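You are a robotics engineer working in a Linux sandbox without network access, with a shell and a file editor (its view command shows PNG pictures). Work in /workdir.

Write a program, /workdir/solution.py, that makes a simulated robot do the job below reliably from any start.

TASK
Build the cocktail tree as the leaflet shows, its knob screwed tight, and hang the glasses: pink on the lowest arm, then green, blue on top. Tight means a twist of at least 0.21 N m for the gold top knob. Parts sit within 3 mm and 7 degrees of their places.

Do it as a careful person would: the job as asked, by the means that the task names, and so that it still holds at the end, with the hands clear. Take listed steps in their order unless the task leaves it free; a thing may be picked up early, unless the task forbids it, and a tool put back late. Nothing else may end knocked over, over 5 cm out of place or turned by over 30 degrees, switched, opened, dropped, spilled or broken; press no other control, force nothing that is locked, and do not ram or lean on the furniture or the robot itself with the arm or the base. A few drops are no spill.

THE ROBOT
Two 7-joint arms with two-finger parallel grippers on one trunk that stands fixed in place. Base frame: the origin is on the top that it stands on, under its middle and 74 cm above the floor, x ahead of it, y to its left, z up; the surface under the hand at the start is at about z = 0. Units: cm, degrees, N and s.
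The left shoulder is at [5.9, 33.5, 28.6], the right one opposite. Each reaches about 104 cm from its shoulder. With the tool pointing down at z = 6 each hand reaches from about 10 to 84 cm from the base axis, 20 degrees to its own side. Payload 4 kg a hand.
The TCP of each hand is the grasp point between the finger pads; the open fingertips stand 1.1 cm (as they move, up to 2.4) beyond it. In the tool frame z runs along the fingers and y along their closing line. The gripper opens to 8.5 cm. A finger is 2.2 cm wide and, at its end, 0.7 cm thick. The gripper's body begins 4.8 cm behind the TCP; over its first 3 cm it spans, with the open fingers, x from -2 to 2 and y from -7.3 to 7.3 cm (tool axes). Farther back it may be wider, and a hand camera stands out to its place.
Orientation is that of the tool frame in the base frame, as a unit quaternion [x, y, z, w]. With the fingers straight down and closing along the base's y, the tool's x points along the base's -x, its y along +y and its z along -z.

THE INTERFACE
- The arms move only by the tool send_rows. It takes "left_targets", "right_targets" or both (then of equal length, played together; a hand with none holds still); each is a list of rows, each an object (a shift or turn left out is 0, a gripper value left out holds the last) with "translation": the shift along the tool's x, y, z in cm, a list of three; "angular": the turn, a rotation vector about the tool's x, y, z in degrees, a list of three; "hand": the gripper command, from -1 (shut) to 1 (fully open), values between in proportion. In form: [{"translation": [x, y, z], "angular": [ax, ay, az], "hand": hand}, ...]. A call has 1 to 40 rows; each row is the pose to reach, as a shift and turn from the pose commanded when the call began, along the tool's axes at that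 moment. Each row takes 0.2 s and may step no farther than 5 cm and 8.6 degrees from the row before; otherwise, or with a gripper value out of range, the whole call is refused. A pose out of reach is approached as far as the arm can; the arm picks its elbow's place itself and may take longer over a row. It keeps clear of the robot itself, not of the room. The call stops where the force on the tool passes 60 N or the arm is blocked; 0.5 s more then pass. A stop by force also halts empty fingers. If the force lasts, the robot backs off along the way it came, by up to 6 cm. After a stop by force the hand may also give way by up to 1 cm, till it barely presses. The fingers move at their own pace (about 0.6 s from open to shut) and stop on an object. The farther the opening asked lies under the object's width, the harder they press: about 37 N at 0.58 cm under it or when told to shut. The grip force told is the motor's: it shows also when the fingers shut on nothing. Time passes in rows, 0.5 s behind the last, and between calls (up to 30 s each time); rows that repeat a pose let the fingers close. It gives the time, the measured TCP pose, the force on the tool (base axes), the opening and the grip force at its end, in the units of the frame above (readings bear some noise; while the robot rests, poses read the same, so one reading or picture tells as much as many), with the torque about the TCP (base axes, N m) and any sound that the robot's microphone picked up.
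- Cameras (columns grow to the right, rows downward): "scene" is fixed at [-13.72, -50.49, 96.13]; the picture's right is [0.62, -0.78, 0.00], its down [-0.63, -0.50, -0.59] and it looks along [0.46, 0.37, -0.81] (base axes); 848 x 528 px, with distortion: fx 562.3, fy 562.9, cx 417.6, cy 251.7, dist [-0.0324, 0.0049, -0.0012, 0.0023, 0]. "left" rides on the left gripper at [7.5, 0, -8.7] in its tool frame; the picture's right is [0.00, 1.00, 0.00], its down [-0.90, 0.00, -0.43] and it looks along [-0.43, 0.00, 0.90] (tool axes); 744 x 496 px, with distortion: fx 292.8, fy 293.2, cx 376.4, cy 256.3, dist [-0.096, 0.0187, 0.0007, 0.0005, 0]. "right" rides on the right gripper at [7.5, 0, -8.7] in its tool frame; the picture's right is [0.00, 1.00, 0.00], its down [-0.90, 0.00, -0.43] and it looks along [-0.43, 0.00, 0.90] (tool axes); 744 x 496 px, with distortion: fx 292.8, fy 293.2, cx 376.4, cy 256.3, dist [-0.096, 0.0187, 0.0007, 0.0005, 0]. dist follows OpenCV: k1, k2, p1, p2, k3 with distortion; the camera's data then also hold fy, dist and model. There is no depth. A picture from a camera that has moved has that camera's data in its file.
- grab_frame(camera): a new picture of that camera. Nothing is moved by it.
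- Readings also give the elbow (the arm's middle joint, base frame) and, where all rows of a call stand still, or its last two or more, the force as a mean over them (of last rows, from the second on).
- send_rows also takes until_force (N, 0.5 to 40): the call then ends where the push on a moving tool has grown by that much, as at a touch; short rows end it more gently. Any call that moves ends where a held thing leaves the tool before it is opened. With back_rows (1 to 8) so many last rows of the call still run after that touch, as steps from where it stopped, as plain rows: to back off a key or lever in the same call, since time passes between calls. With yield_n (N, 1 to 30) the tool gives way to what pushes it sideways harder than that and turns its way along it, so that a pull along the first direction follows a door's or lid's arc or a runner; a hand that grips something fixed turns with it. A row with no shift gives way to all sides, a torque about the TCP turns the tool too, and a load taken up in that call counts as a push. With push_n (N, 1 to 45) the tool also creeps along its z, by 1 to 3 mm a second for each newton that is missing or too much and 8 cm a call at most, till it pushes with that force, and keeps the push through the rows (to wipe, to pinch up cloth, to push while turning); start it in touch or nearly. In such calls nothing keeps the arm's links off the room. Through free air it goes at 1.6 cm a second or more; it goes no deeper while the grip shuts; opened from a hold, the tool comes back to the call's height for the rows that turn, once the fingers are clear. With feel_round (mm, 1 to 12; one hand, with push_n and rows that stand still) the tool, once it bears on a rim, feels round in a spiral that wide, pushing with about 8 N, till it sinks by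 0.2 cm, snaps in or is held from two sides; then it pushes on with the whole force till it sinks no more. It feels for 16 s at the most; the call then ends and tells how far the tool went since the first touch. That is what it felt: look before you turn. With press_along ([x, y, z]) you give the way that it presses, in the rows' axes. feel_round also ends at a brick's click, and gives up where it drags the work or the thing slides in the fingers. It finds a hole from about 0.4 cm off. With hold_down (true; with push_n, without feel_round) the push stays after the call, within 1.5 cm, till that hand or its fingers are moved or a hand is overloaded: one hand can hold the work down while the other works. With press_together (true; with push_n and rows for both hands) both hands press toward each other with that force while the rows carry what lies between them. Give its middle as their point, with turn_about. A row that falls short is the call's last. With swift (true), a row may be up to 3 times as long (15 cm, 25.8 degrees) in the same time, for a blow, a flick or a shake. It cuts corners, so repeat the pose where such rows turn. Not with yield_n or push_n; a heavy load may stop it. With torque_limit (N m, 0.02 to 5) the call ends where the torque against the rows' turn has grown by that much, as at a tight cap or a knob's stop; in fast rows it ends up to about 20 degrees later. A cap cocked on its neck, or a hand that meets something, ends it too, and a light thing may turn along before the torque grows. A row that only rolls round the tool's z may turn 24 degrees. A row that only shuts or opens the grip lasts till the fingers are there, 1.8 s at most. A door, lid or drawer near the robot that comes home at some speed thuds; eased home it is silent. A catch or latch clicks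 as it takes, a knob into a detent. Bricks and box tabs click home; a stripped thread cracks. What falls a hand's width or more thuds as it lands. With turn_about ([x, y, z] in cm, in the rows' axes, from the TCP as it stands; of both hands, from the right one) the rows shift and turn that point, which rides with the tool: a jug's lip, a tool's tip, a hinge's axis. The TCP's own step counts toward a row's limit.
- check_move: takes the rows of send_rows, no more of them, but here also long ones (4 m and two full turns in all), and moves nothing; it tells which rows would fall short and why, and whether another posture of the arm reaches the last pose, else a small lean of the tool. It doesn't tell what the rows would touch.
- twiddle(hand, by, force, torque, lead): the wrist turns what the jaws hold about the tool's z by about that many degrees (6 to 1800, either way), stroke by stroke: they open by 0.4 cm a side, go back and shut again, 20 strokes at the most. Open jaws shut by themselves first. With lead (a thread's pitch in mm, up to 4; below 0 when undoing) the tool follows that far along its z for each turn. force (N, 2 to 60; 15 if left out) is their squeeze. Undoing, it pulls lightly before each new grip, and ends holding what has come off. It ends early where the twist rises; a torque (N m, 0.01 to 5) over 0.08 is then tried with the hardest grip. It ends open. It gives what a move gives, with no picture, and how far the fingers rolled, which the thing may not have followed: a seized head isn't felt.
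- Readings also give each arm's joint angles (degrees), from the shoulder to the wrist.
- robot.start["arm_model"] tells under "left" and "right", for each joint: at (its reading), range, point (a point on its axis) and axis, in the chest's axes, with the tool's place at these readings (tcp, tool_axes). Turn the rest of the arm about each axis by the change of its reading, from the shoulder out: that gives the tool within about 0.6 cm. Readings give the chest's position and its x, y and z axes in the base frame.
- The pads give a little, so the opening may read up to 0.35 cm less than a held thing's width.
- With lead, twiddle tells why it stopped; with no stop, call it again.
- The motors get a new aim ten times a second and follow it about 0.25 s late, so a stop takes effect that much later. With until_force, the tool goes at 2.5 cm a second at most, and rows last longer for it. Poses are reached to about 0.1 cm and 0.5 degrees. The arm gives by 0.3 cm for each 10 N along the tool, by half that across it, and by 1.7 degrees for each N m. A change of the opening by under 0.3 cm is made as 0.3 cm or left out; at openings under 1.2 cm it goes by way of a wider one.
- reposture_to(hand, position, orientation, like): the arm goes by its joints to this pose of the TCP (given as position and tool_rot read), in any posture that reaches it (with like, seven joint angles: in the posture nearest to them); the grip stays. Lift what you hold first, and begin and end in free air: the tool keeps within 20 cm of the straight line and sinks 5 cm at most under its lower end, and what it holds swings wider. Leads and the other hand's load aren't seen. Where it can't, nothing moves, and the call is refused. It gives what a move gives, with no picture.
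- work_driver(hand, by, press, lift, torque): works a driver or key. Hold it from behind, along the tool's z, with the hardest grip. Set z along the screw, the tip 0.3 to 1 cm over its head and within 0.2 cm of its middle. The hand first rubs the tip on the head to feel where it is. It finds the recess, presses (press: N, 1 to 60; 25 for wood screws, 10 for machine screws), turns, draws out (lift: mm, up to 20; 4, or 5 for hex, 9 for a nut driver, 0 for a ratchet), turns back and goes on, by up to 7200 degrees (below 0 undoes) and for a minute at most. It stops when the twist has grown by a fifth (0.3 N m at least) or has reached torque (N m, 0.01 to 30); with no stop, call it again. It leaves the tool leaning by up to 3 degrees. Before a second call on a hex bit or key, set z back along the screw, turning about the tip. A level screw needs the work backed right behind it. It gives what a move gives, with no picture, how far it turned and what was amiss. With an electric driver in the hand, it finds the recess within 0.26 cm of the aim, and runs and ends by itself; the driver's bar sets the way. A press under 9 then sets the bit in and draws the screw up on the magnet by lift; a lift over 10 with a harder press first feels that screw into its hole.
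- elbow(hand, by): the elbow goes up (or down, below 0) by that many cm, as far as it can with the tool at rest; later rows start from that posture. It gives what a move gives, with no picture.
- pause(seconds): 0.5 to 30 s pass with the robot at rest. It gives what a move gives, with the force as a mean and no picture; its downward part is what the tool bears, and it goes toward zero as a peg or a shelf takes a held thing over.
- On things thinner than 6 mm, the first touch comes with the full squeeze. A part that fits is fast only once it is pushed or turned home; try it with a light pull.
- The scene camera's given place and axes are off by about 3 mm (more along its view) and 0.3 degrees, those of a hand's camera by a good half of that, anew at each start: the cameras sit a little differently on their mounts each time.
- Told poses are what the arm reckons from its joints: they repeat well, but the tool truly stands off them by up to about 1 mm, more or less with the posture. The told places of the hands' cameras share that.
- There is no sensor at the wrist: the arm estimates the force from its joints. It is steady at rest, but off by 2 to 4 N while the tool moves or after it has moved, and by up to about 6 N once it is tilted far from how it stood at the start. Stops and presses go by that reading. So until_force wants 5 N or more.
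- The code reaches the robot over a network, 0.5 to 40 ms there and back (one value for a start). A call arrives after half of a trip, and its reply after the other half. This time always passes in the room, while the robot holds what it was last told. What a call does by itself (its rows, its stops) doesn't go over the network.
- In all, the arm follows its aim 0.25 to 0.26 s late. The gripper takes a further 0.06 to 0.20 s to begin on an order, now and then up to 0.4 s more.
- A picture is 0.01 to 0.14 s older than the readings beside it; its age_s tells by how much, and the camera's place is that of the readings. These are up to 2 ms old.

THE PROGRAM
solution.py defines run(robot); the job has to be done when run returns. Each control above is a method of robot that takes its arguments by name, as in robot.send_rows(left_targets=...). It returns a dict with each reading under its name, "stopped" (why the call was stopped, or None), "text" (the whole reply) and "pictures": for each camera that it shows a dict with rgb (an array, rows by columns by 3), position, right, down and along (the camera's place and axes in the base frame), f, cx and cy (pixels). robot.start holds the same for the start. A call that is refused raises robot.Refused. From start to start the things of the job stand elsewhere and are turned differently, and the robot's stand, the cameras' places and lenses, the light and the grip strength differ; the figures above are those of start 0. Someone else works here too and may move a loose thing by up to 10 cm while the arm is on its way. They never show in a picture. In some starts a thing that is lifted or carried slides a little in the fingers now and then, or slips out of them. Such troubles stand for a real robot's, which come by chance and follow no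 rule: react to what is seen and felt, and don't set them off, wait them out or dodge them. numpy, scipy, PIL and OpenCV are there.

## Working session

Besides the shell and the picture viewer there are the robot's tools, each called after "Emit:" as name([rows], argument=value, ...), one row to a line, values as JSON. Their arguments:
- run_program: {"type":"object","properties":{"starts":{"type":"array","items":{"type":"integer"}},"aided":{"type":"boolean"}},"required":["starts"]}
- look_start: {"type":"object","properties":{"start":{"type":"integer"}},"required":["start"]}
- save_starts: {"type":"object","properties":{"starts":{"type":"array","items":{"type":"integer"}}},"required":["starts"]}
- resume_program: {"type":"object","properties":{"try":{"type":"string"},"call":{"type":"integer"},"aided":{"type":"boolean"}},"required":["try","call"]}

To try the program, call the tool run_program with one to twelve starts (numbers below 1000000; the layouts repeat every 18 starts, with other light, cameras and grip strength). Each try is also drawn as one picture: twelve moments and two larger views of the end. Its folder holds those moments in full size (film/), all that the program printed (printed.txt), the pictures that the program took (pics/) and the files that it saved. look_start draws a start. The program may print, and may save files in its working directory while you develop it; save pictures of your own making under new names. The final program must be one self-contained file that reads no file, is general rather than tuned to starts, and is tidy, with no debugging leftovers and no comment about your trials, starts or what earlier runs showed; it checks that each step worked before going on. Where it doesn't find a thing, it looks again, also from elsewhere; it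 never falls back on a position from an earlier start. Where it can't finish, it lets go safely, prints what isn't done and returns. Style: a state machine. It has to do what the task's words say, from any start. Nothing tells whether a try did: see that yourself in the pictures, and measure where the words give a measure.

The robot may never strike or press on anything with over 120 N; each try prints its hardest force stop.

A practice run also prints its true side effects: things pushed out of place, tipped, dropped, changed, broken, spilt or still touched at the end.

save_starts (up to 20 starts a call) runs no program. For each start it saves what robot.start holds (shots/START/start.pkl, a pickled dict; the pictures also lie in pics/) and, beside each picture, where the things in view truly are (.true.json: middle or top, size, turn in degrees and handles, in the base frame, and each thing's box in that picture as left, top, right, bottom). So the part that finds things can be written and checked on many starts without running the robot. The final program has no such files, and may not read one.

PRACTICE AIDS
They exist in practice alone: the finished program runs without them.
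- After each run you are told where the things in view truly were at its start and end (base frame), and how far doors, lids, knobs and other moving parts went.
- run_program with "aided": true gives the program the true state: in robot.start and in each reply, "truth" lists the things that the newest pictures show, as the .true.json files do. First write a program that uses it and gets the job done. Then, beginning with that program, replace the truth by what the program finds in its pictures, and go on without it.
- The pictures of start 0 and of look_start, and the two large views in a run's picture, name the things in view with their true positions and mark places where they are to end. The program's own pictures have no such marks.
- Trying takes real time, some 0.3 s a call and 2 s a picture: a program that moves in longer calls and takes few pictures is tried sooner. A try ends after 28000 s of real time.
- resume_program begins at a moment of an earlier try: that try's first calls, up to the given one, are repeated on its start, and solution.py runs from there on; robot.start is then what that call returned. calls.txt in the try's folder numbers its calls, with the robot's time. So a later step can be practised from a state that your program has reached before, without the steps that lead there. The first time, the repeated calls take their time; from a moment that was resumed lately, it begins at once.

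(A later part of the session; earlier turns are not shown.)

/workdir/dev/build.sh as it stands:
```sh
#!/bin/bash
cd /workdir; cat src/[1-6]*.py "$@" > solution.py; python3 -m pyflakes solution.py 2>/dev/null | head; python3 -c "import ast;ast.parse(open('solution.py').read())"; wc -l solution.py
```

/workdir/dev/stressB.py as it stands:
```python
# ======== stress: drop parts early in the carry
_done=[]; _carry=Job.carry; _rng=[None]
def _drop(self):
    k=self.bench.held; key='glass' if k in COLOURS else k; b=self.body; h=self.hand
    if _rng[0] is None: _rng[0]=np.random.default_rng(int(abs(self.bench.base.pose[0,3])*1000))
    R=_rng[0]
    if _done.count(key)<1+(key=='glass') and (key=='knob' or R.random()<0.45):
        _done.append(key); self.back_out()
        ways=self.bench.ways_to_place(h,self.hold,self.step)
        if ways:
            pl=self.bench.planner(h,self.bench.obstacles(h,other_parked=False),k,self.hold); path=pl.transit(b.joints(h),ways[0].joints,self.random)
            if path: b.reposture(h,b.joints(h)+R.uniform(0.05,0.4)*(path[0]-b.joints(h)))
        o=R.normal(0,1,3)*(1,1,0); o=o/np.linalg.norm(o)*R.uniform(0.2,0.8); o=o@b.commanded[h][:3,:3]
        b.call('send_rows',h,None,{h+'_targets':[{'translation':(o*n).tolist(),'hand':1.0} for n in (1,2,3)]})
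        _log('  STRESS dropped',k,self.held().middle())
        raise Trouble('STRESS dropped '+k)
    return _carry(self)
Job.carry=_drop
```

```bash
cd /workdir && grep -h "STRESS" runs/029_start*/log.txt | cut -c8-140 | head -60; awk '/STRESS dropped knob/{p=1} p{print} /knob has dropped/{exit}' runs/029_start4/log.txt | cut -c1-210 | grep -v -E "lookout|== search |missing" | head -60
```

```text
  STRESS dropped spacer at 18.9 over seat, -1.9 over hover err [-0.28 -0.2  -0.05] yaw 135.0 tilt 0
  STRESS dropped arm at 13.5 over seat, -2.8 over hover err [-0.37 -0.11  0.  ] yaw -85.0 tilt 0
  STRESS dropped spacer at 12.4 over seat, -2.6 over hover err [-0.01  0.15 -0.05] yaw -83.0 tilt 0
  STRESS dropped arm at 8.8 over seat, -1.8 over hover err [-0.13  0.28 -0.  ] yaw -22.0 tilt 0
  STRESS dropped spacer at 3.3 over seat, -6.1 over hover err [-0.29 -0.17 -0.05] yaw 19.0 tilt 0
  STRESS dropped arm at 1.5 over seat, -3.4 over hover err [-0.23  0.13  0.  ] yaw -143.0 tilt 0
  STRESS dropped knob at 2.5 over seat, -1.2 over hover err [-0.3   0.02 -0.75] yaw -142.0 tilt 0
  STRESS dropped pink at 1.6 over seat, -3.8 over hover err [-0.12  0.02 -0.  ] yaw 132.0 tilt 0
  STRESS dropped pink at 2.7 over seat, -2.6 over hover err [-0.1   0.04 -0.  ] yaw -84.0 tilt 0
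  STRESS dropped green at 3.0 over seat, -2.3 over hover err [-0.17 -0.2  -0.  ] yaw 96.0 tilt 0
  STRESS dropped green at 6.7 over seat, 1.4 over hover err [-0.13 -0.05 -0.  ] yaw 132.0 tilt 0
  STRESS dropped blue at 2.2 over seat, -3.1 over hover err [-0.19  0.17  0.  ] yaw -12.0 tilt 0
  STRESS dropped blue at 1.9 over seat, -3.4 over hover err [-0.16  0.05  0.  ] yaw -129.0 tilt 0
  STRESS dropped spacer at 12.6 over seat, -8.2 over hover err [-0.09  0.03 -0.05] yaw 121.0 tilt 0
  STRESS dropped arm at 17.4 over seat, 1.1 over hover err [0.08 0.2  0.  ] yaw -139.0 tilt 0
  STRESS dropped spacer at 13.3 over seat, -1.8 over hover err [ 0.2   0.03 -0.05] yaw -117.0 tilt 0
  STRESS dropped arm at 5.3 over seat, -5.4 over hover err [ 0.13 -0.18  0.  ] yaw -79.0 tilt 0
  STRESS dropped spacer at 1.4 over seat, -8.0 over hover err [ 0.05  0.19 -0.05] yaw -100.0 tilt 0
  STRESS dropped arm at 3.1 over seat, -1.8 over hover err [0.21 0.13 0.  ] yaw -19.0 tilt 0
  STRESS dropped knob at 1.9 over seat, -1.8 over hover err [ 0.03  0.03 -0.75] yaw -101.0 tilt 0
  STRESS dropped pink at 2.5 over seat, -2.9 over hover err [ 0.13  0.11 -0.  ] yaw 60.0 tilt 0
  STRESS dropped pink at 1.4 over seat, -3.9 over hover err [-0.12 -0.18 -0.  ] yaw -150.0 tilt 0
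  STRESS dropped green at 3.6 over seat, -1.7 over hover err [ 0.17  0.18 -0.  ] yaw 169.0 tilt 0
  STRESS dropped green at 3.0 over seat, -2.3 over hover err [ 0.01 -0.15 -0.  ] yaw 102.0 tilt 0
  STRESS dropped blue at 5.5 over seat, 0.2 over hover err [-0.04  0.3  -0.  ] yaw 79.0 tilt 0
  STRESS dropped blue at 1.7 over seat, -3.6 over hover err [ 0.06  0.06 -0.  ] yaw -154.0 tilt 0
  STRESS dropped spacer at 21.2 over seat, 0.4 over hover err [-0.12  0.05 -0.05] yaw -47.0 tilt 0
  STRESS dropped arm at 14.1 over seat, -2.2 over hover err [-0.07  0.1  -0.  ] yaw 49.0 tilt 0
  STRESS dropped spacer at 13.0 over seat, -2.1 over hover err [-0.01 -0.06 -0.05] yaw -21.0 tilt 0
  STRESS dropped arm at 8.2 over seat, -2.4 over hover err [ 0.11  0.1  -0.  ] yaw -77.0 tilt 0
  STRESS dropped spacer at 8.6 over seat, -0.8 over hover err [-0.08  0.06 -0.05] yaw 106.0 tilt 0
  STRESS dropped arm at 1.3 over seat, -3.6 over hover err [0.05 0.14 0.  ] yaw 164.0 tilt 0
  STRESS dropped knob at 2.9 over seat, -0.8 over hover err [ 0.11 -0.02 -0.75] yaw 14.0 tilt 0
  STRESS dropped pink at 1.3 over seat, -4.0 over hover err [-0.    0.03 -0.  ] yaw -56.0 tilt 0
  STRESS dropped pink at 3.1 over seat, -2.2 over hover err [-0.02  0.03 -0.  ] yaw 42.0 tilt 0
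  STRESS dropped green at 2.7 over seat, -2.5 over hover err [-0.03  0.16 -0.  ] yaw 17.0 tilt 0
  STRESS dropped green at 5.1 over seat, -0.2 over hover err [ 0.03  0.12 -0.  ] yaw 85.0 tilt 0
  STRESS dropped blue at 2.8 over seat, -2.5 over hover err [-0.11  0.14  0.  ] yaw 94.0 tilt 0
  STRESS dropped blue at 2.7 over seat, -2.6 over hover err [-0.16  0.16  0.  ] yaw 95.0 tilt 0
  STRESS dropped spacer at 19.6 over seat, -1.2 over hover err [ 0.04  0.32 -0.05] yaw -174.0 tilt 0
  STRESS dropped arm at 13.3 over seat, -3.0 over hover err [-0.02  0.13  0.  ] yaw 95.0 tilt 0
  STRESS dropped spacer at 12.9 over seat, -2.2 over hover err [ 0.1   0.2  -0.05] yaw 157.0 tilt 0
  STRESS dropped arm at 8.6 over seat, -2.0 over hover err [0.04 0.02 0.  ] yaw 155.0 tilt 0
  STRESS dropped spacer at 6.9 over seat, -2.5 over hover err [ 0.16  0.04 -0.05] yaw 62.0 tilt 0
  STRESS dropped arm at 2.3 over seat, -2.6 over hover err [0.07 0.14 0.  ] yaw 34.0 tilt 0
  STRESS dropped knob at 4.9 over seat, 1.2 over hover err [-0.05  0.09 -0.75] yaw 133.0 tilt 0
  STRESS dropped pink at 5.4 over seat, 0.1 over hover err [-0.06  0.23  0.  ] yaw 47.0 tilt 0
  STRESS dropped pink at 5.6 over seat, 0.3 over hover err [ 0.09 -0.11  0.  ] yaw -174.0 tilt 0
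  STRESS dropped green at 1.7 over seat, -3.6 over hover err [ 0.04 -0.03  0.  ] yaw -152.0 tilt 0
  STRESS dropped green at 2.1 over seat, -3.2 over hover err [0.1  0.14 0.  ] yaw 33.0 tilt 0
  STRESS dropped blue at 2.3 over seat, -3.0 over hover err [-0.02  0.06  0.  ] yaw 110.0 tilt 0
  STRESS dropped blue at 1.3 over seat, -4.0 over hover err [0.06 0.28 0.  ] yaw 139.0 tilt 0
 441.6   STRESS dropped knob at 1.9 over seat, -1.8 over hover err [ 0.03  0.03 -0.75] yaw -101.0 tilt 0
 441.6 == insert knob left cpu 67
 443.5  #343 send_rows left [36.62 22.82 25.36] left [0.03 0.11 1.96] F [0.8, 0.2, 1.2] gap 3.16 ['stopped in row 3 (left hand): TOUCH']
 445.3  #345 send_rows left [36.62 22.86 25.34] left [-0.02 -0.09  2.04] F [-1.3, -2.6, 1.5] gap 3.16 ['stopped in row 3 (left hand): TOUCH']
 452.0  #346 send_rows left [36.63 22.81 25.3 ] left  F [0.0, -0.3, 1.7] gap 3.16 ['the left tool went since the first touch: [-0.01, -0.03, -0.04]', 'stopped in row 2 (left hand): it sank and bears again, or i
 453.1  #347 send_rows left [36.63 22.81 25.3 ] left [0. 0. 2.] F [0.3, -0.6, 1.9] gap 3.16 ['stopped in row 3 (left hand): TOUCH']
 459.6  #348 send_rows left [36.6  22.81 25.27] left  F [1.3, 0.2, 1.1] gap 3.16 ['the left tool went since the first touch: [-0.03, 0.0, -0.03]', 'stopped in row 2 (left hand): it sank and bears again, or is h
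 460.7  #349 send_rows left [36.6  22.81 25.27] left [0.   0.   1.97] F [1.0, -0.1, 1.2] gap 3.16 ['stopped in row 3 (left hand): TOUCH']
 462.2  #350 send_rows left [36.6  22.81 25.27] left [ 0.    0.   -0.07] F [1.2, -0.4, 0.9] gap 3.16 
 462.2 PRINT Setback: the knob does not go down to its seat.
 462.2 == recover knob left cpu 67
 463.1  #351 send_rows left [36.56 22.83 27.23] left [-0.04  0.02  0.13] F [1.4, -0.1, 1.5] gap 0.0 ['stopped in row 1 (left hand): the held thing left the tool']
 463.1 PRINT Setback: the left hand was stopped: stopped in row 1 (left hand): the held thing left the tool; the commanded pose is now the measured one.
 463.1 == recover knob left cpu 67
 465.4  #352 send_rows left [36.56 22.8  27.09] left [ 0.   -0.03 -0.14] F [1.3, -0.4, 1.5] gap 5.4 
 465.4 == search_tree knob left cpu 69
 468.4  #355 send_rows left [36.55 22.81 27.09] left [-0.01 -0.02 -0.14] F [1.1, -0.4, 1.5] gap 8.53 
 470.8   #357 at left [29.13 22.93 43.95] tilt 0 cost 1.0
 475.1   #360 at left [33.6  28.19 44.4 ] tilt -35 cost 3.4
 475.1   #361 seated knob None err [ 0.03  0.03 -0.75] yaw -109.0 tilt 0
 479.8   #363 at left [50.67 41.84 30.45] tilt 0 cost 0.9
 484.1   #366 at left [51.17 70.69 29.88] tilt 0 cost 1.7
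 497.7   #371 at right [ 26.6  -48.07  29.88] tilt 0 cost 4.5
 511.8   #375 at left [34.62 21.7  31.22] tilt -20 cost 7.0
 525.4   #380 at right [54.34 22.71 25.67] tilt 20 cost 5.4
 531.6   #383 at right [13.75  3.5  30.3 ] tilt 0 cost 1.0
 540.7   #386 at right [ 54.5 -26.   30.3] tilt 0 cost 1.1
 555.1   #392 at left [ 9.75 71.5  30.3 ] tilt 0 cost 1.3
 561.0   #395 at left [43.8  61.96 30.45] tilt 0 cost 0.9
 573.5   #401 at right [25.75 -0.5  30.3 ] tilt 0 cost 1.1
 573.5 == measure_tree knob right cpu 100
 580.5   #404 at right [32.88 16.43 35.2 ] tilt 0 cost 1.0
 582.2   tree True [36.52 22.92  0.  ] -19.5 err [-0.08  0.02  0.05] yaw 101.0 tilt 0
 582.2 == choose knob right cpu 100
 585.9 == approach knob right cpu 101
 585.9 PRINT Setback: no knob is in sight and within reach.
 585.9 == recover knob right cpu 101
 585.9 == search_tree knob right cpu 102
 596.6   #417 at left [30.03 19.17 43.95] tilt 0 cost 1.1
 600.8   #420 at left [20.62 13.74 35.8 ] tilt 35 cost 3.3
 600.8   #421 seated knob True err [-0.08  0.02 -0.75] yaw -109.0 tilt 0
 600.8 PRINT The knob has dropped into its place.
```

```bash
cd /workdir && dev/build.sh dev/hook.py dev/stressB.py
```

```text
2048 solution.py
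```

Emit:
run_program(starts=[3,12,15,2,5,9], aided=true)

```text
start 3: the program ran to its end; ended at 546 s after 433 calls; force stops 0; side effects: none; picture: runs/030_start3/film.png
truly, at the start (base frame, cm): tree base middle [24.7, -7.7, 10.3], turned 94.0 degrees; gold tree arm middle [19.9, 13.6, 0.6], turned -108.0 degrees; pink tasting glass middle [39.1, -21.6, 3.3], turned -117.0 degrees; pink tasting glass middle [52.2, -20.3, 3.3], turned 179.0 degrees; short black spacer middle [53.7, -28.6, 2.3], turned -67.0 degrees; gold tree arm middle [32.9, 16.2, 0.6], turned -86.0 degrees; green tasting glass middle [10.8, -43.0, 3.3], turned -137.0 degrees; green tasting glass middle [33.5, -45.2, 3.3], turned -32.0 degrees; short black spacer middle [44.5, -6.2, 2.3], turned -105.0 degrees; gold tree arm middle [41.8, 17.8, 0.6], turned -91.0 degrees; blue tasting glass middle [29.4, -35.0, 3.3], turned -140.0 degrees; blue tasting glass middle [27.5, -22.8, 3.3], turned -29.0 degrees; gold top knob middle [41.5, -36.5, 2.2], turned 80.0 degrees; leaflet middle [57.7, 18.8, 13.3], turned -86.0 degrees
truly, at the end (base frame, cm): tree base middle [24.7, -7.7, 10.3], turned 94.0 degrees; short black spacer middle [24.7, -7.8, 4.7], turned -96.0 degrees; gold tree arm middle [24.7, -7.7, 7.5], turned 154.0 degrees; pink tasting glass middle [39.1, -21.6, 3.3], turned -117.0 degrees; pink tasting glass middle [52.2, -20.3, 3.3], turned 179.0 degrees; short black spacer middle [24.6, -7.7, 16.1], turned -21.0 degrees; gold tree arm middle [24.7, -7.7, 13.2], turned -146.0 degrees; green tasting glass middle [10.8, -43.0, 3.3], turned -137.0 degrees; green tasting glass middle [33.5, -45.2, 3.3], turned -32.0 degrees; short black spacer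 middle [24.7, -7.7, 10.4], turned -101.0 degrees; gold tree arm middle [24.7, -7.7, 18.9], turned 94.0 degrees; blue tasting glass middle [29.4, -35.0, 3.3], turned -140.0 degrees; blue tasting glass middle [27.5, -22.8, 3.3], turned -29.0 degrees; gold top knob middle [40.7, 44.5, 1.6], turned -101.0 degrees
Setback: STRESS dropped spacer.
Setback: STRESS dropped arm.
Setback: STRESS dropped knob.
Setback: the right arm was stopped on its way: stopped (right hand): the held thing left the tool; the command
Setback: no knob is in sight and within reach.
Setback: no knob is in sight and within reach.
Not done: 1 x knob to fit, 2 x pink glass to fit, 2 x green glass to fit, 2 x blue glass to fit, the knob to tighten

start 12: the program ran to its end; ended at 1203 s after 778 calls; force stops 0; side effects: ct pink0 was dropped, not set down; ct knob was dropped, not set down; ct arm0 was dropped, not set down; ct pink1 was dropped, not set down; picture: runs/030_start12/film.png
truly, at the start (base frame, cm): tree base middle [36.5, 23.9, 10.3], turned 7.0 degrees; short black spacer middle [28.3, -2.6, 2.3], turned 164.0 degrees; gold tree arm middle [14.7, 58.6, 0.6], turned -142.0 degrees; pink tasting glass middle [17.0, 38.5, 3.3], turned -138.0 degrees; pink tasting glass middle [30.4, 5.1, 3.3], turned 61.0 degrees; short black spacer middle [53.2, 1.5, 2.3], turned 169.0 degrees; gold tree arm middle [30.1, 49.3, 0.6], turned -90.0 degrees; green tasting glass middle [22.0, 28.8, 3.3], turned 30.0 degrees; green tasting glass middle [26.8, -11.0, 3.3], turned 17.0 degrees; short black spacer middle [58.7, 20.1, 2.3], turned -151.0 degrees; gold tree arm middle [37.9, 49.9, 0.6], turned -91.0 degrees; blue tasting glass middle [15.3, -5.5, 3.3], turned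 -175.0 degrees; blue tasting glass middle [50.4, 15.0, 3.3], turned 83.0 degrees; gold top knob middle [18.4, -20.5, 2.2], turned 123.0 degrees; leaflet middle [57.4, 52.0, 13.3], turned -89.0 degrees
truly, at the end (base frame, cm): tree base middle [36.5, 23.9, 10.3], turned 7.0 degrees; short black spacer middle [36.5, 23.9, 10.3], turned 156.0 degrees; gold tree arm middle [36.5, 23.9, 18.9], turned -173.0 degrees; pink tasting glass middle [30.2, 37.5, 2.6], turned -117.0 degrees; pink tasting glass middle [39.9, 31.7, 8.6], turned -70.0 degrees; short black spacer middle [36.5, 23.9, 4.6], turned -157.0 degrees; gold tree arm middle [36.5, 24.0, 13.2], turned 126.0 degrees; green tasting glass middle [46.1, 2.4, 3.3], turned -30.0 degrees; green tasting glass middle [46.0, -12.8, 3.3], turned 29.0 degrees; short black spacer middle [36.6, 24.0, 16.0], turned -113.0 degrees; gold tree arm middle [36.5, 23.9, 7.5], turned -113.0 degrees; blue tasting glass middle [15.3, -5.5, 3.3], turned -175.0 degrees; blue tasting glass middle [50.4, 15.0, 3.3], turned 83.0 degrees; gold top knob middle [36.5, 23.9, 21.6], turned -3.0 degrees
A part is no longer where it was.
Setback: STRESS dropped arm.
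Setback: STRESS dropped spacer.
A part is no longer where it was.
Setback: STRESS dropped knob.
Setback: the left hand was stopped: stopped in row 2 (left hand): the held thing left the tool; the commanded 
Setback: STRESS dropped pink.
Setback: STRESS dropped pink.
Setback: no pink glass is in sight and within reach.
Setback: no pink glass is in sight and within reach.
Not done: 1 x pink glass to fit, 2 x green glass to fit, 2 x blue glass to fit

start 15: the program ran to its end; ended at 846 s after 685 calls; force stops 0; side effects: none; picture: runs/030_start15/film.png
truly, at the start (base frame, cm): tree base middle [26.5, -2.0, 10.3], turned -90.0 degrees; short black spacer middle [22.0, -50.5, 2.3], turned -134.0 degrees; gold tree arm middle [7.5, 16.5, 0.6], turned 53.0 degrees; pink tasting glass middle [39.5, -4.4, 3.3], turned 155.0 degrees; pink tasting glass middle [37.8, -22.8, 3.3], turned 107.0 degrees; short black spacer middle [12.9, -8.2, 2.3], turned 117.0 degrees; gold tree arm middle [22.9, 18.8, 0.6], turned -79.0 degrees; green tasting glass middle [7.3, -21.3, 3.3], turned 140.0 degrees; green tasting glass middle [29.3, -36.1, 3.3], turned -100.0 degrees; short black spacer middle [56.8, -24.0, 2.3], turned 109.0 degrees; gold tree arm middle [34.8, 27.1, 0.6], turned -80.0 degrees; blue tasting glass middle [19.4, -33.6, 3.3], turned -116.0 degrees; blue tasting glass middle [17.4, -15.9, 3.3], turned -152.0 degrees; gold top knob middle [42.1, -35.6, 2.2], turned 163.0 degrees; leaflet middle [53.5, 25.9, 13.3], turned -90.0 degrees
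truly, at the end (base frame, cm): tree base middle [26.5, -2.0, 10.3], turned -90.0 degrees; short black spacer middle [26.5, -2.0, 16.1], turned 47.0 degrees; gold tree arm middle [26.5, -2.0, 18.9], turned -27.0 degrees; pink tasting glass middle [39.5, -4.4, 3.3], turned 155.0 degrees; pink tasting glass middle [33.5, 16.7, 3.3], turned 134.0 degrees; short black spacer middle [26.6, -2.0, 4.7], turned -168.0 degrees; gold tree arm middle [26.5, -2.0, 7.5], turned -150.0 degrees; green tasting glass middle [7.3, -21.3, 3.3], turned 140.0 degrees; green tasting glass middle [29.3, -36.1, 3.3], turned -100.0 degrees; short black spacer middle [26.5, -2.0, 10.4], turned 169.0 degrees; gold tree arm middle [26.5, -1.9, 13.2], turned -90.0 degrees; blue tasting glass middle [19.4, -33.6, 3.3], turned -116.0 degrees; blue tasting glass middle [17.4, -15.9, 3.3], turned -152.0 degrees; gold top knob middle [63.3, -6.7, 1.5], turned 10.0 degrees
Setback: STRESS dropped arm.
Setback: STRESS dropped spacer.
Setback: STRESS dropped knob.
A part is no longer where it was.
Setback: the right hand was stopped: stopped in row 2 (right hand): the arm was blocked (forearm on something 
Setback: the right hand was stopped: stopped in row 3 (right hand): the arm was blocked (forearm on something 
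Setback: no knob is in sight and within reach.
Setback: no knob is in sight and within reach.
Not done: 1 x knob to fit, 2 x pink glass to fit, 2 x green glass to fit, 2 x blue glass to fit, the knob to tighten

start 2: the program ran to its end; ended at 870 s after 535 calls; force stops 0; side effects: ct pink0 was dropped, not set down; ct arm1 was dropped, not set down; ct knob was dropped, not set down; picture: runs/030_start2/film.png
truly, at the start (base frame, cm): tree base middle [25.8, 20.9, 10.3], turned 66.0 degrees; short black spacer middle [46.1, 15.3, 2.3], turned 1.0 degrees; gold tree arm middle [7.6, 53.6, 0.6], turned 166.0 degrees; pink tasting glass middle [27.0, 0.8, 3.3], turned 141.0 degrees; pink tasting glass middle [36.2, 3.3, 3.3], turned -4.0 degrees; short black spacer middle [32.4, -14.8, 2.3], turned -157.0 degrees; gold tree arm middle [30.0, 46.7, 0.6], turned -73.0 degrees; green tasting glass middle [13.8, -2.0, 3.3], turned -11.0 degrees; green tasting glass middle [45.1, 8.5, 3.3], turned 151.0 degrees; short black spacer middle [19.8, -12.7, 2.3], turned 174.0 degrees; gold tree arm middle [42.6, 49.7, 0.6], turned -94.0 degrees; blue tasting glass middle [49.6, -22.4, 3.3], turned 160.0 degrees; blue tasting glass middle [51.4, 23.0, 3.3], turned 69.0 degrees; gold top knob middle [42.6, -5.1, 2.2], turned -115.0 degrees; leaflet middle [58.4, 54.2, 13.3], turned -91.0 degrees
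truly, at the end (base frame, cm): tree base middle [25.8, 20.9, 10.3], turned 66.0 degrees; short black spacer middle [25.8, 20.9, 16.0], turned -23.0 degrees; gold tree arm middle [25.8, 20.9, 18.9], turned -54.0 degrees; pink tasting glass middle [36.2, 11.5, 2.5], turned -157.0 degrees; pink tasting glass middle [39.1, 7.1, 2.6], turned -41.0 degrees; short black spacer middle [25.7, 20.9, 4.6], turned -136.0 degrees; gold tree arm middle [25.7, 20.9, 7.5], turned -175.0 degrees; green tasting glass middle [13.8, -2.0, 3.3], turned -11.0 degrees; short black spacer middle [25.7, 20.8, 10.3], turned -151.0 degrees; gold tree arm middle [25.8, 20.9, 13.2], turned 65.0 degrees; blue tasting glass middle [49.6, -22.4, 3.3], turned 160.0 degrees; blue tasting glass middle [51.4, 23.0, 3.3], turned 69.0 degrees; gold top knob middle [25.8, 20.9, 21.6], turned -121.0 degrees
Setback: STRESS dropped arm.
A part is no longer where it was.
Setback: STRESS dropped knob.
A part is no longer where it was.
Setback: STRESS dropped pink.
Setback: no pink glass is in sight and within reach.
Setback: no pink glass is in sight and within reach.
Not done: 2 x pink glass to fit, 2 x green glass to fit, 2 x blue glass to fit

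start 5: the program ran to its end; ended at 541 s after 418 calls; force stops 0; side effects: none; picture: runs/030_start5/film.png
truly, at the start (base frame, cm): tree base middle [29.6, 31.8, 10.3], turned -14.0 degrees; short black spacer middle [25.4, 9.4, 2.3], turned 11.0 degrees; gold tree arm middle [7.7, 50.1, 0.6], turned -64.0 degrees; pink tasting glass middle [44.7, 31.2, 3.3], turned 20.0 degrees; pink tasting glass middle [56.4, 17.0, 3.3], turned -84.0 degrees; short black spacer middle [39.4, -11.9, 2.3], turned -77.0 degrees; gold tree arm middle [29.2, 63.3, 0.6], turned 101.0 degrees; green tasting glass middle [17.7, 14.2, 3.3], turned 72.0 degrees; green tasting glass middle [46.9, -3.3, 3.3], turned -176.0 degrees; short black spacer middle [5.6, 13.4, 2.3], turned -32.0 degrees; gold tree arm middle [40.0, 60.7, 0.6], turned -80.0 degrees; blue tasting glass middle [8.0, 6.8, 3.3], turned 174.0 degrees; blue tasting glass middle [33.5, 13.5, 3.3], turned 124.0 degrees; gold top knob middle [35.6, -1.4, 2.2], turned -20.0 degrees; leaflet middle [57.7, 62.3, 13.3], turned -86.0 degrees
truly, at the end (base frame, cm): tree base middle [29.6, 31.8, 10.3], turned -14.0 degrees; short black spacer middle [29.7, 31.9, 4.7], turned 42.0 degrees; gold tree arm middle [29.6, 31.8, 18.9], turned 166.0 degrees; pink tasting glass middle [22.3, 1.2, 3.3], turned 80.0 degrees; pink tasting glass middle [56.4, 17.0, 3.3], turned -84.0 degrees; short black spacer middle [29.6, 31.8, 10.4], turned -129.0 degrees; gold tree arm middle [29.7, 31.8, 13.2], turned -74.0 degrees; green tasting glass middle [17.7, 14.2, 3.3], turned 72.0 degrees; green tasting glass middle [46.9, -3.4, 3.3], turned -176.0 degrees; short black spacer middle [29.7, 31.9,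 16.1], turned 107.0 degrees; gold tree arm middle [29.6, 31.8, 7.5], turned 46.0 degrees; blue tasting glass middle [8.0, 6.8, 3.3], turned 174.0 degrees; blue tasting glass middle [33.5, 13.5, 3.3], turned 124.0 degrees; gold top knob middle [40.8, 25.9, 1.6], turned -11.0 degrees
Setback: STRESS dropped spacer.
Setback: STRESS dropped knob.
Setback: no knob is in sight and within reach.
Setback: no knob is in sight and within reach.
Not done: 1 x knob to fit, 2 x pink glass to fit, 2 x green glass to fit, 2 x blue glass to fit, the knob to tighten

start 9: the program ran to its end; ended at 1585 s after 1266 calls; force stops 0; side effects: none; picture: runs/030_start9/film.png
truly, at the start (base frame, cm): tree base middle [31.4, -6.1, 10.3], turned 91.0 degrees; short black spacer middle [34.2, -33.8, 2.3], turned 158.0 degrees; gold tree arm middle [11.1, 6.5, 0.6], turned -88.0 degrees; pink tasting glass middle [50.8, -19.2, 3.3], turned 79.0 degrees; pink tasting glass middle [56.9, -35.9, 3.3], turned 100.0 degrees; short black spacer middle [19.6, -41.0, 2.3], turned -80.0 degrees; gold tree arm middle [32.8, 16.8, 0.6], turned -85.0 degrees; green tasting glass middle [24.5, -31.5, 3.3], turned -18.0 degrees; green tasting glass middle [12.3, -13.9, 3.3], turned -152.0 degrees; short black spacer middle [45.6, -51.1, 2.3], turned 4.0 degrees; gold tree arm middle [42.2, 22.0, 0.6], turned -84.0 degrees; blue tasting glass middle [28.8, -57.3, 3.3], turned -30.0 degrees; blue tasting glass middle [34.1, -25.5, 3.3], turned -39.0 degrees; gold top knob middle [26.1, -42.6, 2.2], turned -36.0 degrees; leaflet middle [58.1, 25.3, 13.3], turned -89.0 degrees; leaflet middle [58.9, -83.0, 13.3], turned -90.0 degrees
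truly, at the end (base frame, cm): tree base middle [31.4, -6.1, 10.3], turned 91.0 degrees; short black spacer middle [31.4, -6.1, 4.6], turned 175.0 degrees; gold tree arm middle [31.4, -6.1, 18.9], turned -89.0 degrees; pink tasting glass middle [38.9, -10.3, 8.6], turned -25.0 degrees; pink tasting glass middle [40.0, 17.2, 2.5], turned 134.0 degrees; gold tree arm middle [31.4, -6.1, 7.5], turned -29.0 degrees; green tasting glass middle [24.5, -31.5, 3.3], turned -18.0 degrees; green tasting glass middle [12.3, -13.9, 3.3], turned -152.0 degrees; gold tree arm middle [31.4, -6.1, 13.2], turned 30.0 degrees; blue tasting glass middle [28.8, -57.3, 3.3], turned -30.0 degrees; blue tasting glass middle [34.1, -25.5, 3.3], turned -39.0 degrees
Setback: STRESS dropped spacer.
A part is no longer where it was.
Setback: STRESS dropped arm.
Setback: STRESS dropped knob.
Setback: STRESS dropped pink.
Not done: 1 x pink glass to fit, 2 x green glass to fit, 2 x blue glass to fit
```

```bash
cd /workdir && f(){ awk -v a="$2" '$0~a{p=1} p{print}' runs/030_start$1/log.txt | grep -v -E "== search |send_rows.*\] gap [0-9.]+ $" | cut -c1-$4 | head -$3; }; echo "--- 3"; f 3 "STRESS dropped knob" 48 190; echo "--- 5"; f 5 "STRESS dropped knob" 40 190
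```

```text
--- 3
 409.5   STRESS dropped knob [ 42.   -27.98  16.15]
 409.5 PRINT Setback: STRESS dropped knob.
 409.5 == recover knob right cpu 89
 411.0   missing [] hunches [] loose [('knob', array([ 44.4, -30.5,   1.6]), 79)]
 411.0 == measure_tree knob right cpu 90
 416.7   #281 at right [ 24.71 -15.3   35.2 ] tilt 0 cost 1.0
 418.4   tree True [24.7  -7.85  0.  ] -26.1 err [-0.   -0.15  0.05] yaw 94.0 tilt 0
 418.4 == choose knob right cpu 91
 422.0 == approach knob right cpu 91
 428.5   #291 at right [ 45.17 -30.91  13.85] tilt -15 cost 2.0
 428.5   #292 relocate True knob [ 42.45 -29.44   1.26] moved 0.18 [1.] [1.] err [-0.14 -0.09 -0.02] yaw 73.0 tilt 80
 430.7   #295 relocate True knob [ 42.46 -29.46   1.29] moved 0.04 [1. 1.] [1. 1.] err [-0.13 -0.09 -0.02] yaw 73.0 tilt 80
 430.7 == grip knob right cpu 93
 432.9   #297 relocate True knob [ 42.42 -29.43   1.3 ] moved 0.04 [0.84] [0.97] err [-0.17 -0.08 -0.02] yaw 73.0 tilt 80
 434.5 == set_down knob right cpu 93
 447.3  #305 reposture_to right [42.97 29.03 19.71] left [-0.14  0.1   0.02] F [1.5, -0.8, 2.2] gap 0.0 ['heard: thud', 'stopped (right hand): the held thing left the tool']
 447.3 PRINT Setback: the right arm was stopped on its way: stopped (right hand): the held thing left the tool; the commanded pose is now the measured one.
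 447.3 == recover knob right cpu 93
 448.8   missing [] hunches [] loose [('knob', array([41.3, 43.7,  2.1]), 128)]
 448.8 == measure_tree knob right cpu 95
 464.1   #313 at left [17.2  -7.85 35.2 ] tilt 0 cost 1.1
 465.8   tree True [24.49 -7.78  0.  ] -26.2 err [-0.21 -0.08  0.05] yaw 94.0 tilt 0
 465.8 == choose knob left cpu 96
 469.4 == approach knob left cpu 96
 469.4 PRINT Setback: no knob is in sight and within reach.
 469.4 == recover knob left cpu 97
 469.4   missing [] hunches [] loose [('knob', array([41.3, 43.7,  2.1]), 128)]
 469.4 == measure_tree knob left cpu 97
 471.4   #324 at left [16.99 -7.78 35.2 ] tilt 0 cost 0.6
 473.1   tree True [24.53 -7.81  0.  ] -26.2 err [-0.17 -0.11  0.05] yaw 94.0 tilt 0
 473.1 == choose knob left cpu 98
 476.8 == approach knob left cpu 98
 476.8 PRINT Setback: no knob is in sight and within reach.
 476.8 == recover knob left cpu 99
 476.8   missing [] hunches [] loose [('knob', array([41.3, 43.7,  2.1]), 128)]
 476.8 == measure_tree knob left cpu 99
 478.6   #335 at left [17.03 -7.81 35.2 ] tilt 0 cost 0.7
 480.2   tree True [24.51 -7.81  0.  ] -26.2 err [-0.19 -0.11  0.05] yaw 94.0 tilt 0
 480.2 == choose knob left cpu 100
 483.9 == approach knob left cpu 100
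 483.9 PRINT Setback: no knob is in sight and within reach.
 483.9 == recover knob left cpu 100
 483.9   missing [] hunches [] loose [('knob', array([41.3, 43.7,  2.1]), 128)]
 483.9 == measure_tree knob left cpu 101
 485.8   #346 at left [17.01 -7.81 35.2 ] tilt 0 cost 0.7
 487.5   tree True [24.52 -7.81  0.  ] -26.2 err [-0.18 -0.11  0.05] yaw 94.0 tilt 0
 487.5 == choose knob left cpu 101
 491.1 == approach knob left cpu 101
--- 5
 401.6   STRESS dropped knob [38.02 13.34 20.94]
 401.6 PRINT Setback: STRESS dropped knob.
 401.6 == recover knob left cpu 63
 403.6   missing [] hunches [] loose [('knob', array([40.8, 26. ,  1.6]), 92)]
 403.6 == measure_tree knob left cpu 65
 412.8   #271 at left [29.53 24.4  35.2 ] tilt 0 cost 1.3
 414.6   tree True [29.57 31.79 -0.  ] -14.4 err [-0.03 -0.01  0.05] yaw -14.0 tilt 0
 414.6 == choose knob left cpu 66
 418.2 == approach knob left cpu 66
 434.1   #283 at right [49.32 23.18 18.63] tilt -30 cost 3.8
 434.1   #284 relocate True pink [44.66 31.32  0.  ] moved 0.09 [0.98] [1.] err [-0.04  0.12  0.  ] yaw 20.0 tilt 0
 436.7   #287 relocate True pink [44.59 31.39  0.  ] moved 0.10 [0.99 0.92] [1. 1.] err [-0.11  0.19  0.  ] yaw 20.0 tilt 0
 436.7 == grip knob right cpu 69
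 437.9   #289 relocate True pink [44.56 31.35  0.  ] moved 0.05 [0.94] [1.] err [-0.14  0.15  0.  ] yaw 20.0 tilt 0
 439.5 == set_down knob right cpu 69
 446.6   #295 at right [22.3   1.07 17.63] tilt -30 cost 5.6
 454.7 == choose knob right cpu 69
 454.7 == approach knob right cpu 69
 454.7 PRINT Setback: no knob is in sight and within reach.
 454.7 == recover knob right cpu 70
 454.7   missing [] hunches [] loose [('knob', array([40.8, 26. ,  1.6]), 92)]
 454.7 == measure_tree knob right cpu 70
 466.6   #308 at left [29.57 39.29 35.2 ] tilt 0 cost 1.3
 468.3   tree True [29.54 31.91 -0.  ] -14.5 err [-0.06  0.11  0.05] yaw -14.0 tilt 0
 468.3 == choose knob left cpu 71
 471.8 == approach knob left cpu 71
 471.8 PRINT Setback: no knob is in sight and within reach.
 471.8 == recover knob left cpu 72
 471.8   missing [] hunches [] loose [('knob', array([40.8, 26. ,  1.6]), 92)]
 471.8 == measure_tree knob left cpu 72
 473.6   #319 at left [29.54 39.41 35.2 ] tilt 0 cost 0.7
 475.2   tree True [29.54 31.9  -0.  ] -14.4 err [-0.06  0.1   0.05] yaw -14.0 tilt 0
 475.2 == choose knob left cpu 73
 478.8 == approach knob left cpu 73
 478.8 PRINT Setback: no knob is in sight and within reach.
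 478.8 == recover knob left cpu 73
 478.8   missing [] hunches [] loose [('knob', array([40.8, 26. ,  1.6]), 92)]
 478.8 == measure_tree knob left cpu 74
 480.6   #330 at left [29.54 39.4  35.2 ] tilt 0 cost 0.7
 482.2   tree True [29.54 31.91 -0.  ] -14.5 err [-0.06  0.11  0.05] yaw -14.0 tilt 0
```

```bash
cd /workdir && f(){ awk -v a="$2" -v n="$5" '$0~a{c++; if(c>=n)p=1} p{print}' runs/030_start$1/log.txt | grep -v -E "== (search|measure_tree|choose|recover) |  tree True|send_rows.*\] gap [0-9.]+ $|tilt 0 cost" | cut -c1-$4 | head -$3; }; echo "--- 12"; f 12 "  STRESS dropped pink" 26 190 2; echo "--- 2"; f 2 "  STRESS dropped pink" 16 190 1;  echo "--- 9"; f 9 "  STRESS dropped pink" 40 190 1; echo "--- 15"; f 15 "  STRESS dropped knob" 50 230 1
```

```text
--- 12
 958.9   STRESS dropped pink [23.49 38.91 14.67]
 958.9 PRINT Setback: STRESS dropped pink.
 960.2   missing [] hunches [] loose [('pink', array([36.8,  0.1,  2.6]), 73), ('pink', array([30.3, 37.5,  2.5]), 73)]
 972.3 == approach pink left cpu 115
 989.2   #562 at right [39.48 -1.44 14.81] tilt 43 cost 2.3
 989.2   #563 relocate True pink [33.86  1.81  1.59] moved 0.24 [1.] [1.] err [-0.12 -0.01 -0.05] yaw 63.0 tilt 73
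 991.2   #566 relocate True pink [33.9   1.8   1.59] moved 0.03 [1. 1.] [1. 1.] err [-0.09 -0.01 -0.05] yaw 63.0 tilt 73
 991.2 == grip pink right cpu 116
 993.9   #569 relocate True pink [34.    1.81  1.59] moved 0.10 [1.] [1.] err [ 0.   -0.02 -0.05] yaw 63.0 tilt 73
 995.5 == set_down pink right cpu 117
1003.6   #576 at right [51.74  2.2  17.63] tilt -30 cost 5.6
1011.8 == approach pink right cpu 117
1032.2   #589 at left [52.    2.05 17.63] tilt -30 cost 1.1
1032.2   #590 relocate True pink [52.05  2.2   0.  ] moved 0.16 [1.] [1.] err [ 0.05 -0.2   0.  ] yaw 133.0 tilt 0
1034.1   #593 relocate True pink [52.04  2.17  0.  ] moved 0.03 [0.98 0.92] [1. 1.] err [ 0.04 -0.23  0.  ] yaw 133.0 tilt 0
1034.1 == grip pink left cpu 119
1036.2   #595 relocate True pink [52.01  2.24  0.  ] moved 0.07 [0.98] [1.] err [ 0.01 -0.16  0.  ] yaw 133.0 tilt 0
1037.8 == carry pink left cpu 119
1048.0   #602 at left [40.13 32.   26.73] tilt -30 cost 2.8
1048.0 == align pink left cpu 119
1048.0   follow True arm [-0.05  0.09  0.  ] 0.1 yaw 66.7 err [0.07 0.11 0.  ] yaw -113.0 tilt 0
1049.4   follow True arm [-0.03  0.01  0.  ] -0.4 yaw 66.2 err [0.05 0.12 0.  ] yaw -113.0 tilt 0
1050.2 == insert pink left cpu 119
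1055.2 == release pink left cpu 119
1060.0   #613 seated pink True err [0.07 0.1  0.  ] yaw -70.0 tilt 0
1060.0 == approach pink left cpu 120
--- 2
 733.8   STRESS dropped pink [30.05  2.2  19.92]
 733.8 PRINT Setback: STRESS dropped pink.
 735.1   missing ['pink'] hunches [] loose [('pink', array([38.5,  7.7,  2.6]), 73)]
 735.1 == search_tree pink left cpu 93
 745.3   #400 at left [37.15 26.93 31.35] tilt -35 cost 3.3
 745.3   #401 seated pink False err [-2.09 10.17  6.1 ] yaw -157.0 tilt 73
 745.3   missing ['pink'] hunches [] loose [('pink', array([38.5,  7.7,  2.6]), 73)]
 745.3   lookout [30.05  2.2   2.  ]
 752.5   missing ['pink'] hunches [] loose [('pink', array([38.5,  7.7,  2.6]), 73)]
 752.5   lookout [18. 78.  2.]
 762.9   missing ['pink'] hunches [] loose [('pink', array([38.5,  7.7,  2.6]), 73)]
 762.9   lookout [ 54. -10.   2.]
 777.7   missing [] hunches [] loose [('pink', array([38.5,  7.7,  2.6]), 73), ('pink', array([36.2, 11.5,  2.6]), 73)]
 790.1 == approach pink right cpu 110
 790.1 PRINT Setback: no pink glass is in sight and within reach.
 790.1   missing [] hunches [] loose [('pink', array([38.5,  7.7,  2.6]), 73), ('pink', array([36.2, 11.5,  2.6]), 73)]
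--- 9
 809.4   STRESS dropped pink [ 55.75 -24.83  16.12]
 809.4 PRINT Setback: STRESS dropped pink.
 810.9   missing [] hunches [] loose [('pink', array([ 60.1, -26.2,   2.5]), 73)]
 823.1 == approach pink right cpu 114
 828.8   posture off [19.5  0.6 18.3  0.6  1.3  0.   0.2]
 837.3   #462 at left [ 61.88 -27.55  14.74] tilt 52 cost 3.7
 837.3   #463 relocate True pink [ 57.71 -24.25   1.59] moved 0.17 [1.] [0.98] err [ 0.04  0.07 -0.05] yaw 135.0 tilt 73
 839.2   #466 relocate True pink [ 57.66 -24.23   1.59] moved 0.05 [1.   0.99] [0.97 0.84] err [-0.02  0.07 -0.05] yaw 135.0 tilt 73
 839.2 == grip pink left cpu 115
 841.2   #468 relocate True pink [ 57.61 -24.26   1.59] moved 0.06 [1.] [0.78] err [-0.07  0.05 -0.05] yaw 135.0 tilt 73
 843.3 == set_down pink left cpu 116
 856.2   #476 at left [35.9  12.36 14.74] tilt 52 cost 6.6
 864.4 == approach pink left cpu 116
 868.1   #485 at left [35.75 12.1  14.95] tilt 17 cost 1.6
 868.1   #486 relocate True pink [38.96 16.71  1.59] moved 0.48 [0.97] [1.] err [ 0.07  0.07 -0.05] yaw 17.0 tilt 73
 870.1   #489 relocate True pink [38.87 16.73  1.59] moved 0.09 [1.   0.93] [1. 1.] err [ 0.03  0.07 -0.05] yaw 17.0 tilt 73
 870.1 == grip pink left cpu 117
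 873.6   #493 relocate True pink [38.9  16.75  1.59] moved 0.03 [0.89] [0.96] err [ 0.04  0.1  -0.05] yaw 17.0 tilt 73
 875.2 == set_down pink left cpu 117
 879.2   #499 at left [38.75 15.1  14.95] tilt 17 cost 5.4
 887.2 == approach pink left cpu 117
 889.4   #508 at left [38.75 15.1  14.95] tilt 17 cost 0.9
 889.4   #509 relocate True pink [41.66 19.89  1.59] moved 0.14 [1.] [1.] err [-0.02  0.1  -0.05] yaw 6.0 tilt 73
 891.4   #512 relocate True pink [41.66 19.87  1.59] moved 0.02 [1. 1.] [1. 1.] err [-0.03  0.09 -0.05] yaw 6.0 tilt 73
 891.4 == grip pink left cpu 119
 894.9   #516 relocate True pink [41.67 19.87  1.59] moved 0.01 [1.] [0.96] err [-0.03  0.09 -0.05] yaw 6.0 tilt 73
 896.5 == set_down pink left cpu 119
 900.2   #522 at left [38.75 15.1  14.95] tilt 17 cost 5.4
 908.6 == approach pink left cpu 119
 910.4   #531 at left [38.75 15.1  14.95] tilt 17 cost 0.9
 910.4   #532 relocate True pink [41.57 20.22  1.59] moved 0.22 [1.] [1.] err [ 0.02  0.13 -0.05] yaw 9.0 tilt 73
 912.4   #535 relocate True pink [41.58 20.2   1.59] moved 0.03 [1. 1.] [1. 1.] err [ 0.02  0.11 -0.05] yaw 9.0 tilt 73
 912.4 == grip pink left cpu 120
 914.5   #537 relocate True pink [41.6  20.18  1.59] moved 0.03 [1.] [0.96] err [ 0.03  0.11 -0.05] yaw 9.0 tilt 73
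 916.0 == set_down pink left cpu 120
 919.7   #543 at left [38.75 15.1  14.95] tilt 17 cost 5.4
 927.8 == approach pink left cpu 121
 929.5   #552 at left [38.75 15.1  14.95] tilt 17 cost 0.9
 929.5   #553 relocate True pink [41.81 19.99  1.59] moved 0.24 [1.] [1.] err [ 0.01  0.12 -0.05] yaw 5.0 tilt 73
 931.6   #556 relocate True pink [41.83 19.95  1.59] moved 0.04 [1. 1.] [1. 1.] err [ 0.01  0.08 -0.05] yaw 5.0 tilt 73
--- 15
 445.0   STRESS dropped knob [ 35.98 -29.7   15.33]
 445.0 PRINT Setback: STRESS dropped knob.
 446.3   missing [] hunches [] loose [('knob', array([ 31.7, -28. ,   1.6]), 78)]
 457.9 == approach knob right cpu 76
 478.3   #338 at left [ 38.   -22.67  17.63] tilt -30 cost 1.3
 478.3   #339 relocate True pink [ 37.86 -22.54   0.  ] moved 0.30 [0.97] [1.] err [0.06 0.26 0.  ] yaw 107.0 tilt 0
 480.2   #342 relocate True pink [ 37.86 -22.54   0.  ] moved 0.01 [0.97 0.94] [1. 1.] err [0.06 0.26 0.  ] yaw 107.0 tilt 0
 480.2 == grip knob left cpu 84
 482.3   #344 relocate True pink [ 37.82 -22.58   0.  ] moved 0.06 [0.98] [1.] err [0.02 0.22 0.  ] yaw 107.0 tilt 0
 483.9 == set_down knob left cpu 84
 492.9   #352 at left [34.15 17.06 17.63] tilt -30 cost 5.6
 500.9 == approach knob left cpu 84
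 518.9   #365 at right [ 32.06 -27.95  13.69] tilt 47 cost 4.2
 518.9   #366 relocate True knob [ 33.8  -27.68   1.17] moved 0.06 [1.] [1.] err [-0.09 -0.04 -0.02] yaw -128.0 tilt 80
 520.8   #369 relocate True knob [ 33.78 -27.7    1.2 ] moved 0.04 [1. 1.] [1. 1.] err [-0.12 -0.05 -0.02] yaw -128.0 tilt 80
 520.8 == grip knob right cpu 86
 522.9   #371 relocate True knob [ 33.78 -27.64   1.09] moved 0.13 [1.] [1.] err [-0.09 -0.04 -0.02] yaw -128.0 tilt 80
 524.5 == set_down knob right cpu 86
 533.0   #378 at right [ 49.   -10.4   13.72] tilt 40 cost 5.6
 541.2 == approach knob right cpu 86
 543.0   #387 at right [ 49.   -10.42  13.8 ] tilt 40 cost 1.4
 543.0   #388 relocate False knob [ 50.12 -12.1    1.97] moved 1.28 [1.] [1.] err [-0.07  0.12  0.08] yaw -180.0 tilt 90
 543.0 PRINT A part is no longer where it was.
 543.0   missing ['knob'] hunches [('knob', array([50.14, -9.98,  1.58]))] loose []
 543.0   lookout [50.14 -9.98  1.58]
 557.9   missing [] hunches [] loose [('knob', array([50.2, -9.9,  1.6]), 87)]
 557.9 == approach knob left cpu 90
 569.3   #400 at right [50.19 -9.45 13.81] tilt 4 cost 2.1
 569.3   #401 relocate True knob [ 50.11 -12.16   1.66] moved 0.22 [1.] [1.] err [-0.07  0.09  0.08] yaw -180.0 tilt 90
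 571.5   #404 relocate True knob [ 50.13 -12.17   1.68] moved 0.03 [1. 1.] [1. 1.] err [-0.08  0.08  0.08] yaw -180.0 tilt 90
 571.5 == grip knob right cpu 92
 573.1  #405 send_rows right [50.1  -9.33  4.96] left [-0.53  0.09  2.32] F [-0.3, 1.3, 0.3] gap 5.44 ['the right forearm leant on something, up to 57 N', 'hardest press of base, trunk or arm so far: 57 N', 'stops so far: 1', 'sto
 573.1 PRINT Setback: the right hand was stopped: stopped in row 2 (right hand): the arm was blocked (forearm on something outside); the commanded pose is now the measured one.
 573.8  #406 send_rows right [50.1  -9.3   6.16] left [0.   0.03 0.02] F [-0.8, -0.1, -0.4] gap 5.44 ['the right forearm leant on something, up to 12 N', 'hardest press of base, trunk or arm so far: 57 N', 'stops so far: 1']
 574.7  #407 send_rows right [50.12 -9.26  9.62] left [ 0.02  0.07 -0.02] F [-0.1, -0.3, 0.8] gap 5.44 ['the right forearm leant on something, up to 13 N', 'hardest press of base, trunk or arm so far: 57 N', 'stops so far: 1']
 575.6  #408 send_rows right [50.14 -9.24 13.64] left [0.04 0.09 0.  ] F [-1.0, 1.6, -0.6] gap 5.44 ['the right forearm leant on something, up to 12 N', 'hardest press of base, trunk or arm so far: 57 N', 'stops so far: 1']
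 575.6   missing [] hunches [] loose [('knob', array([ 50.1, -10. ,   1.6]), 93)]
 577.3  #411 send_rows right [50.13 -9.28 13.59] left [ 0.03  0.05 -0.05] F [-1.3, 1.9, -0.6] gap 8.52 ['hardest press of base, trunk or arm so far: 57 N', 'stops so far: 1']
 580.0  #412 reposture_to right [32.91 -5.77 35.17] left [-0.06 -0.02 -0.03] F [0.5, 0.4, 0.7] gap 8.52 ['hardest press of base, trunk or arm so far: 57 N', 'stops so far: 1']
 581.6  #415 send_rows right [33.   -5.73 23.15] left [ 0.03  0.02 -0.05] F [-1.7, -0.1, 1.8] gap 8.52 ['hardest press of base, trunk or arm so far: 57 N', 'stops so far: 1']
 583.1  #417 send_rows right [32.95 -5.78 26.22] left [-0.02 -0.03  0.02] F [-0.9, 1.5, 0.4] gap 8.52 ['hardest press of base, trunk or arm so far: 57 N', 'stops so far: 1']
 584.0  #418 send_rows right [32.98 -5.73 29.21] left [0.01 0.02 0.01] F [-0.3, 0.3, -0.6] gap 8.52 ['hardest press of base, trunk or arm so far: 57 N', 'stops so far: 1']
 585.1  #419 send_rows right [32.94 -5.75 35.28] left [-0.03 -0.    0.08] F [-2.3, 0.1, -1.8] gap 8.52 ['hardest press of base, trunk or arm so far: 57 N', 'stops so far: 1']
 585.1 == approach knob right cpu 93
 587.6  #421 send_rows right [32.96 -5.76 35.23] left [-0.01 -0.01  0.03] F [-2.5, 0.4, -1.7] gap 5.44 ['hardest press of base, trunk or arm so far: 57 N', 'stops so far: 1']
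 590.9  #422 reposture_to right [50.03 -9.43 13.77] left [ 0.01 -0.01  0.02] F [-1.0, -0.1, 0.4] gap 5.44 ['hardest press of base, trunk or arm so far: 57 N', 'stops so far: 1']
 590.9   #423 at right [50.02 -9.42 13.75] tilt -6 cost 2.2
 590.9   #424 relocate True knob [ 50.08 -12.17   1.67] moved 0.05 [1.] [1.] err [-0.09  0.07  0.08] yaw -180.0 tilt 90
 591.9  #425 send_rows right [50.12 -9.51  9.78] left [ 0.04 -0.08  0.02] F [-1.4, 0.7, 0.4] gap 5.44 ['hardest press of base, trunk or arm so far: 57 N', 'stops so far: 1']
 592.9  #426 send_rows right [50.09 -9.47  6.21] left [ 0.01 -0.04 -0.05] F [-0.2, 0.4, 1.1] gap 5.44 ['hardest press of base, trunk or arm so far: 57 N', 'stops so far: 1']
```

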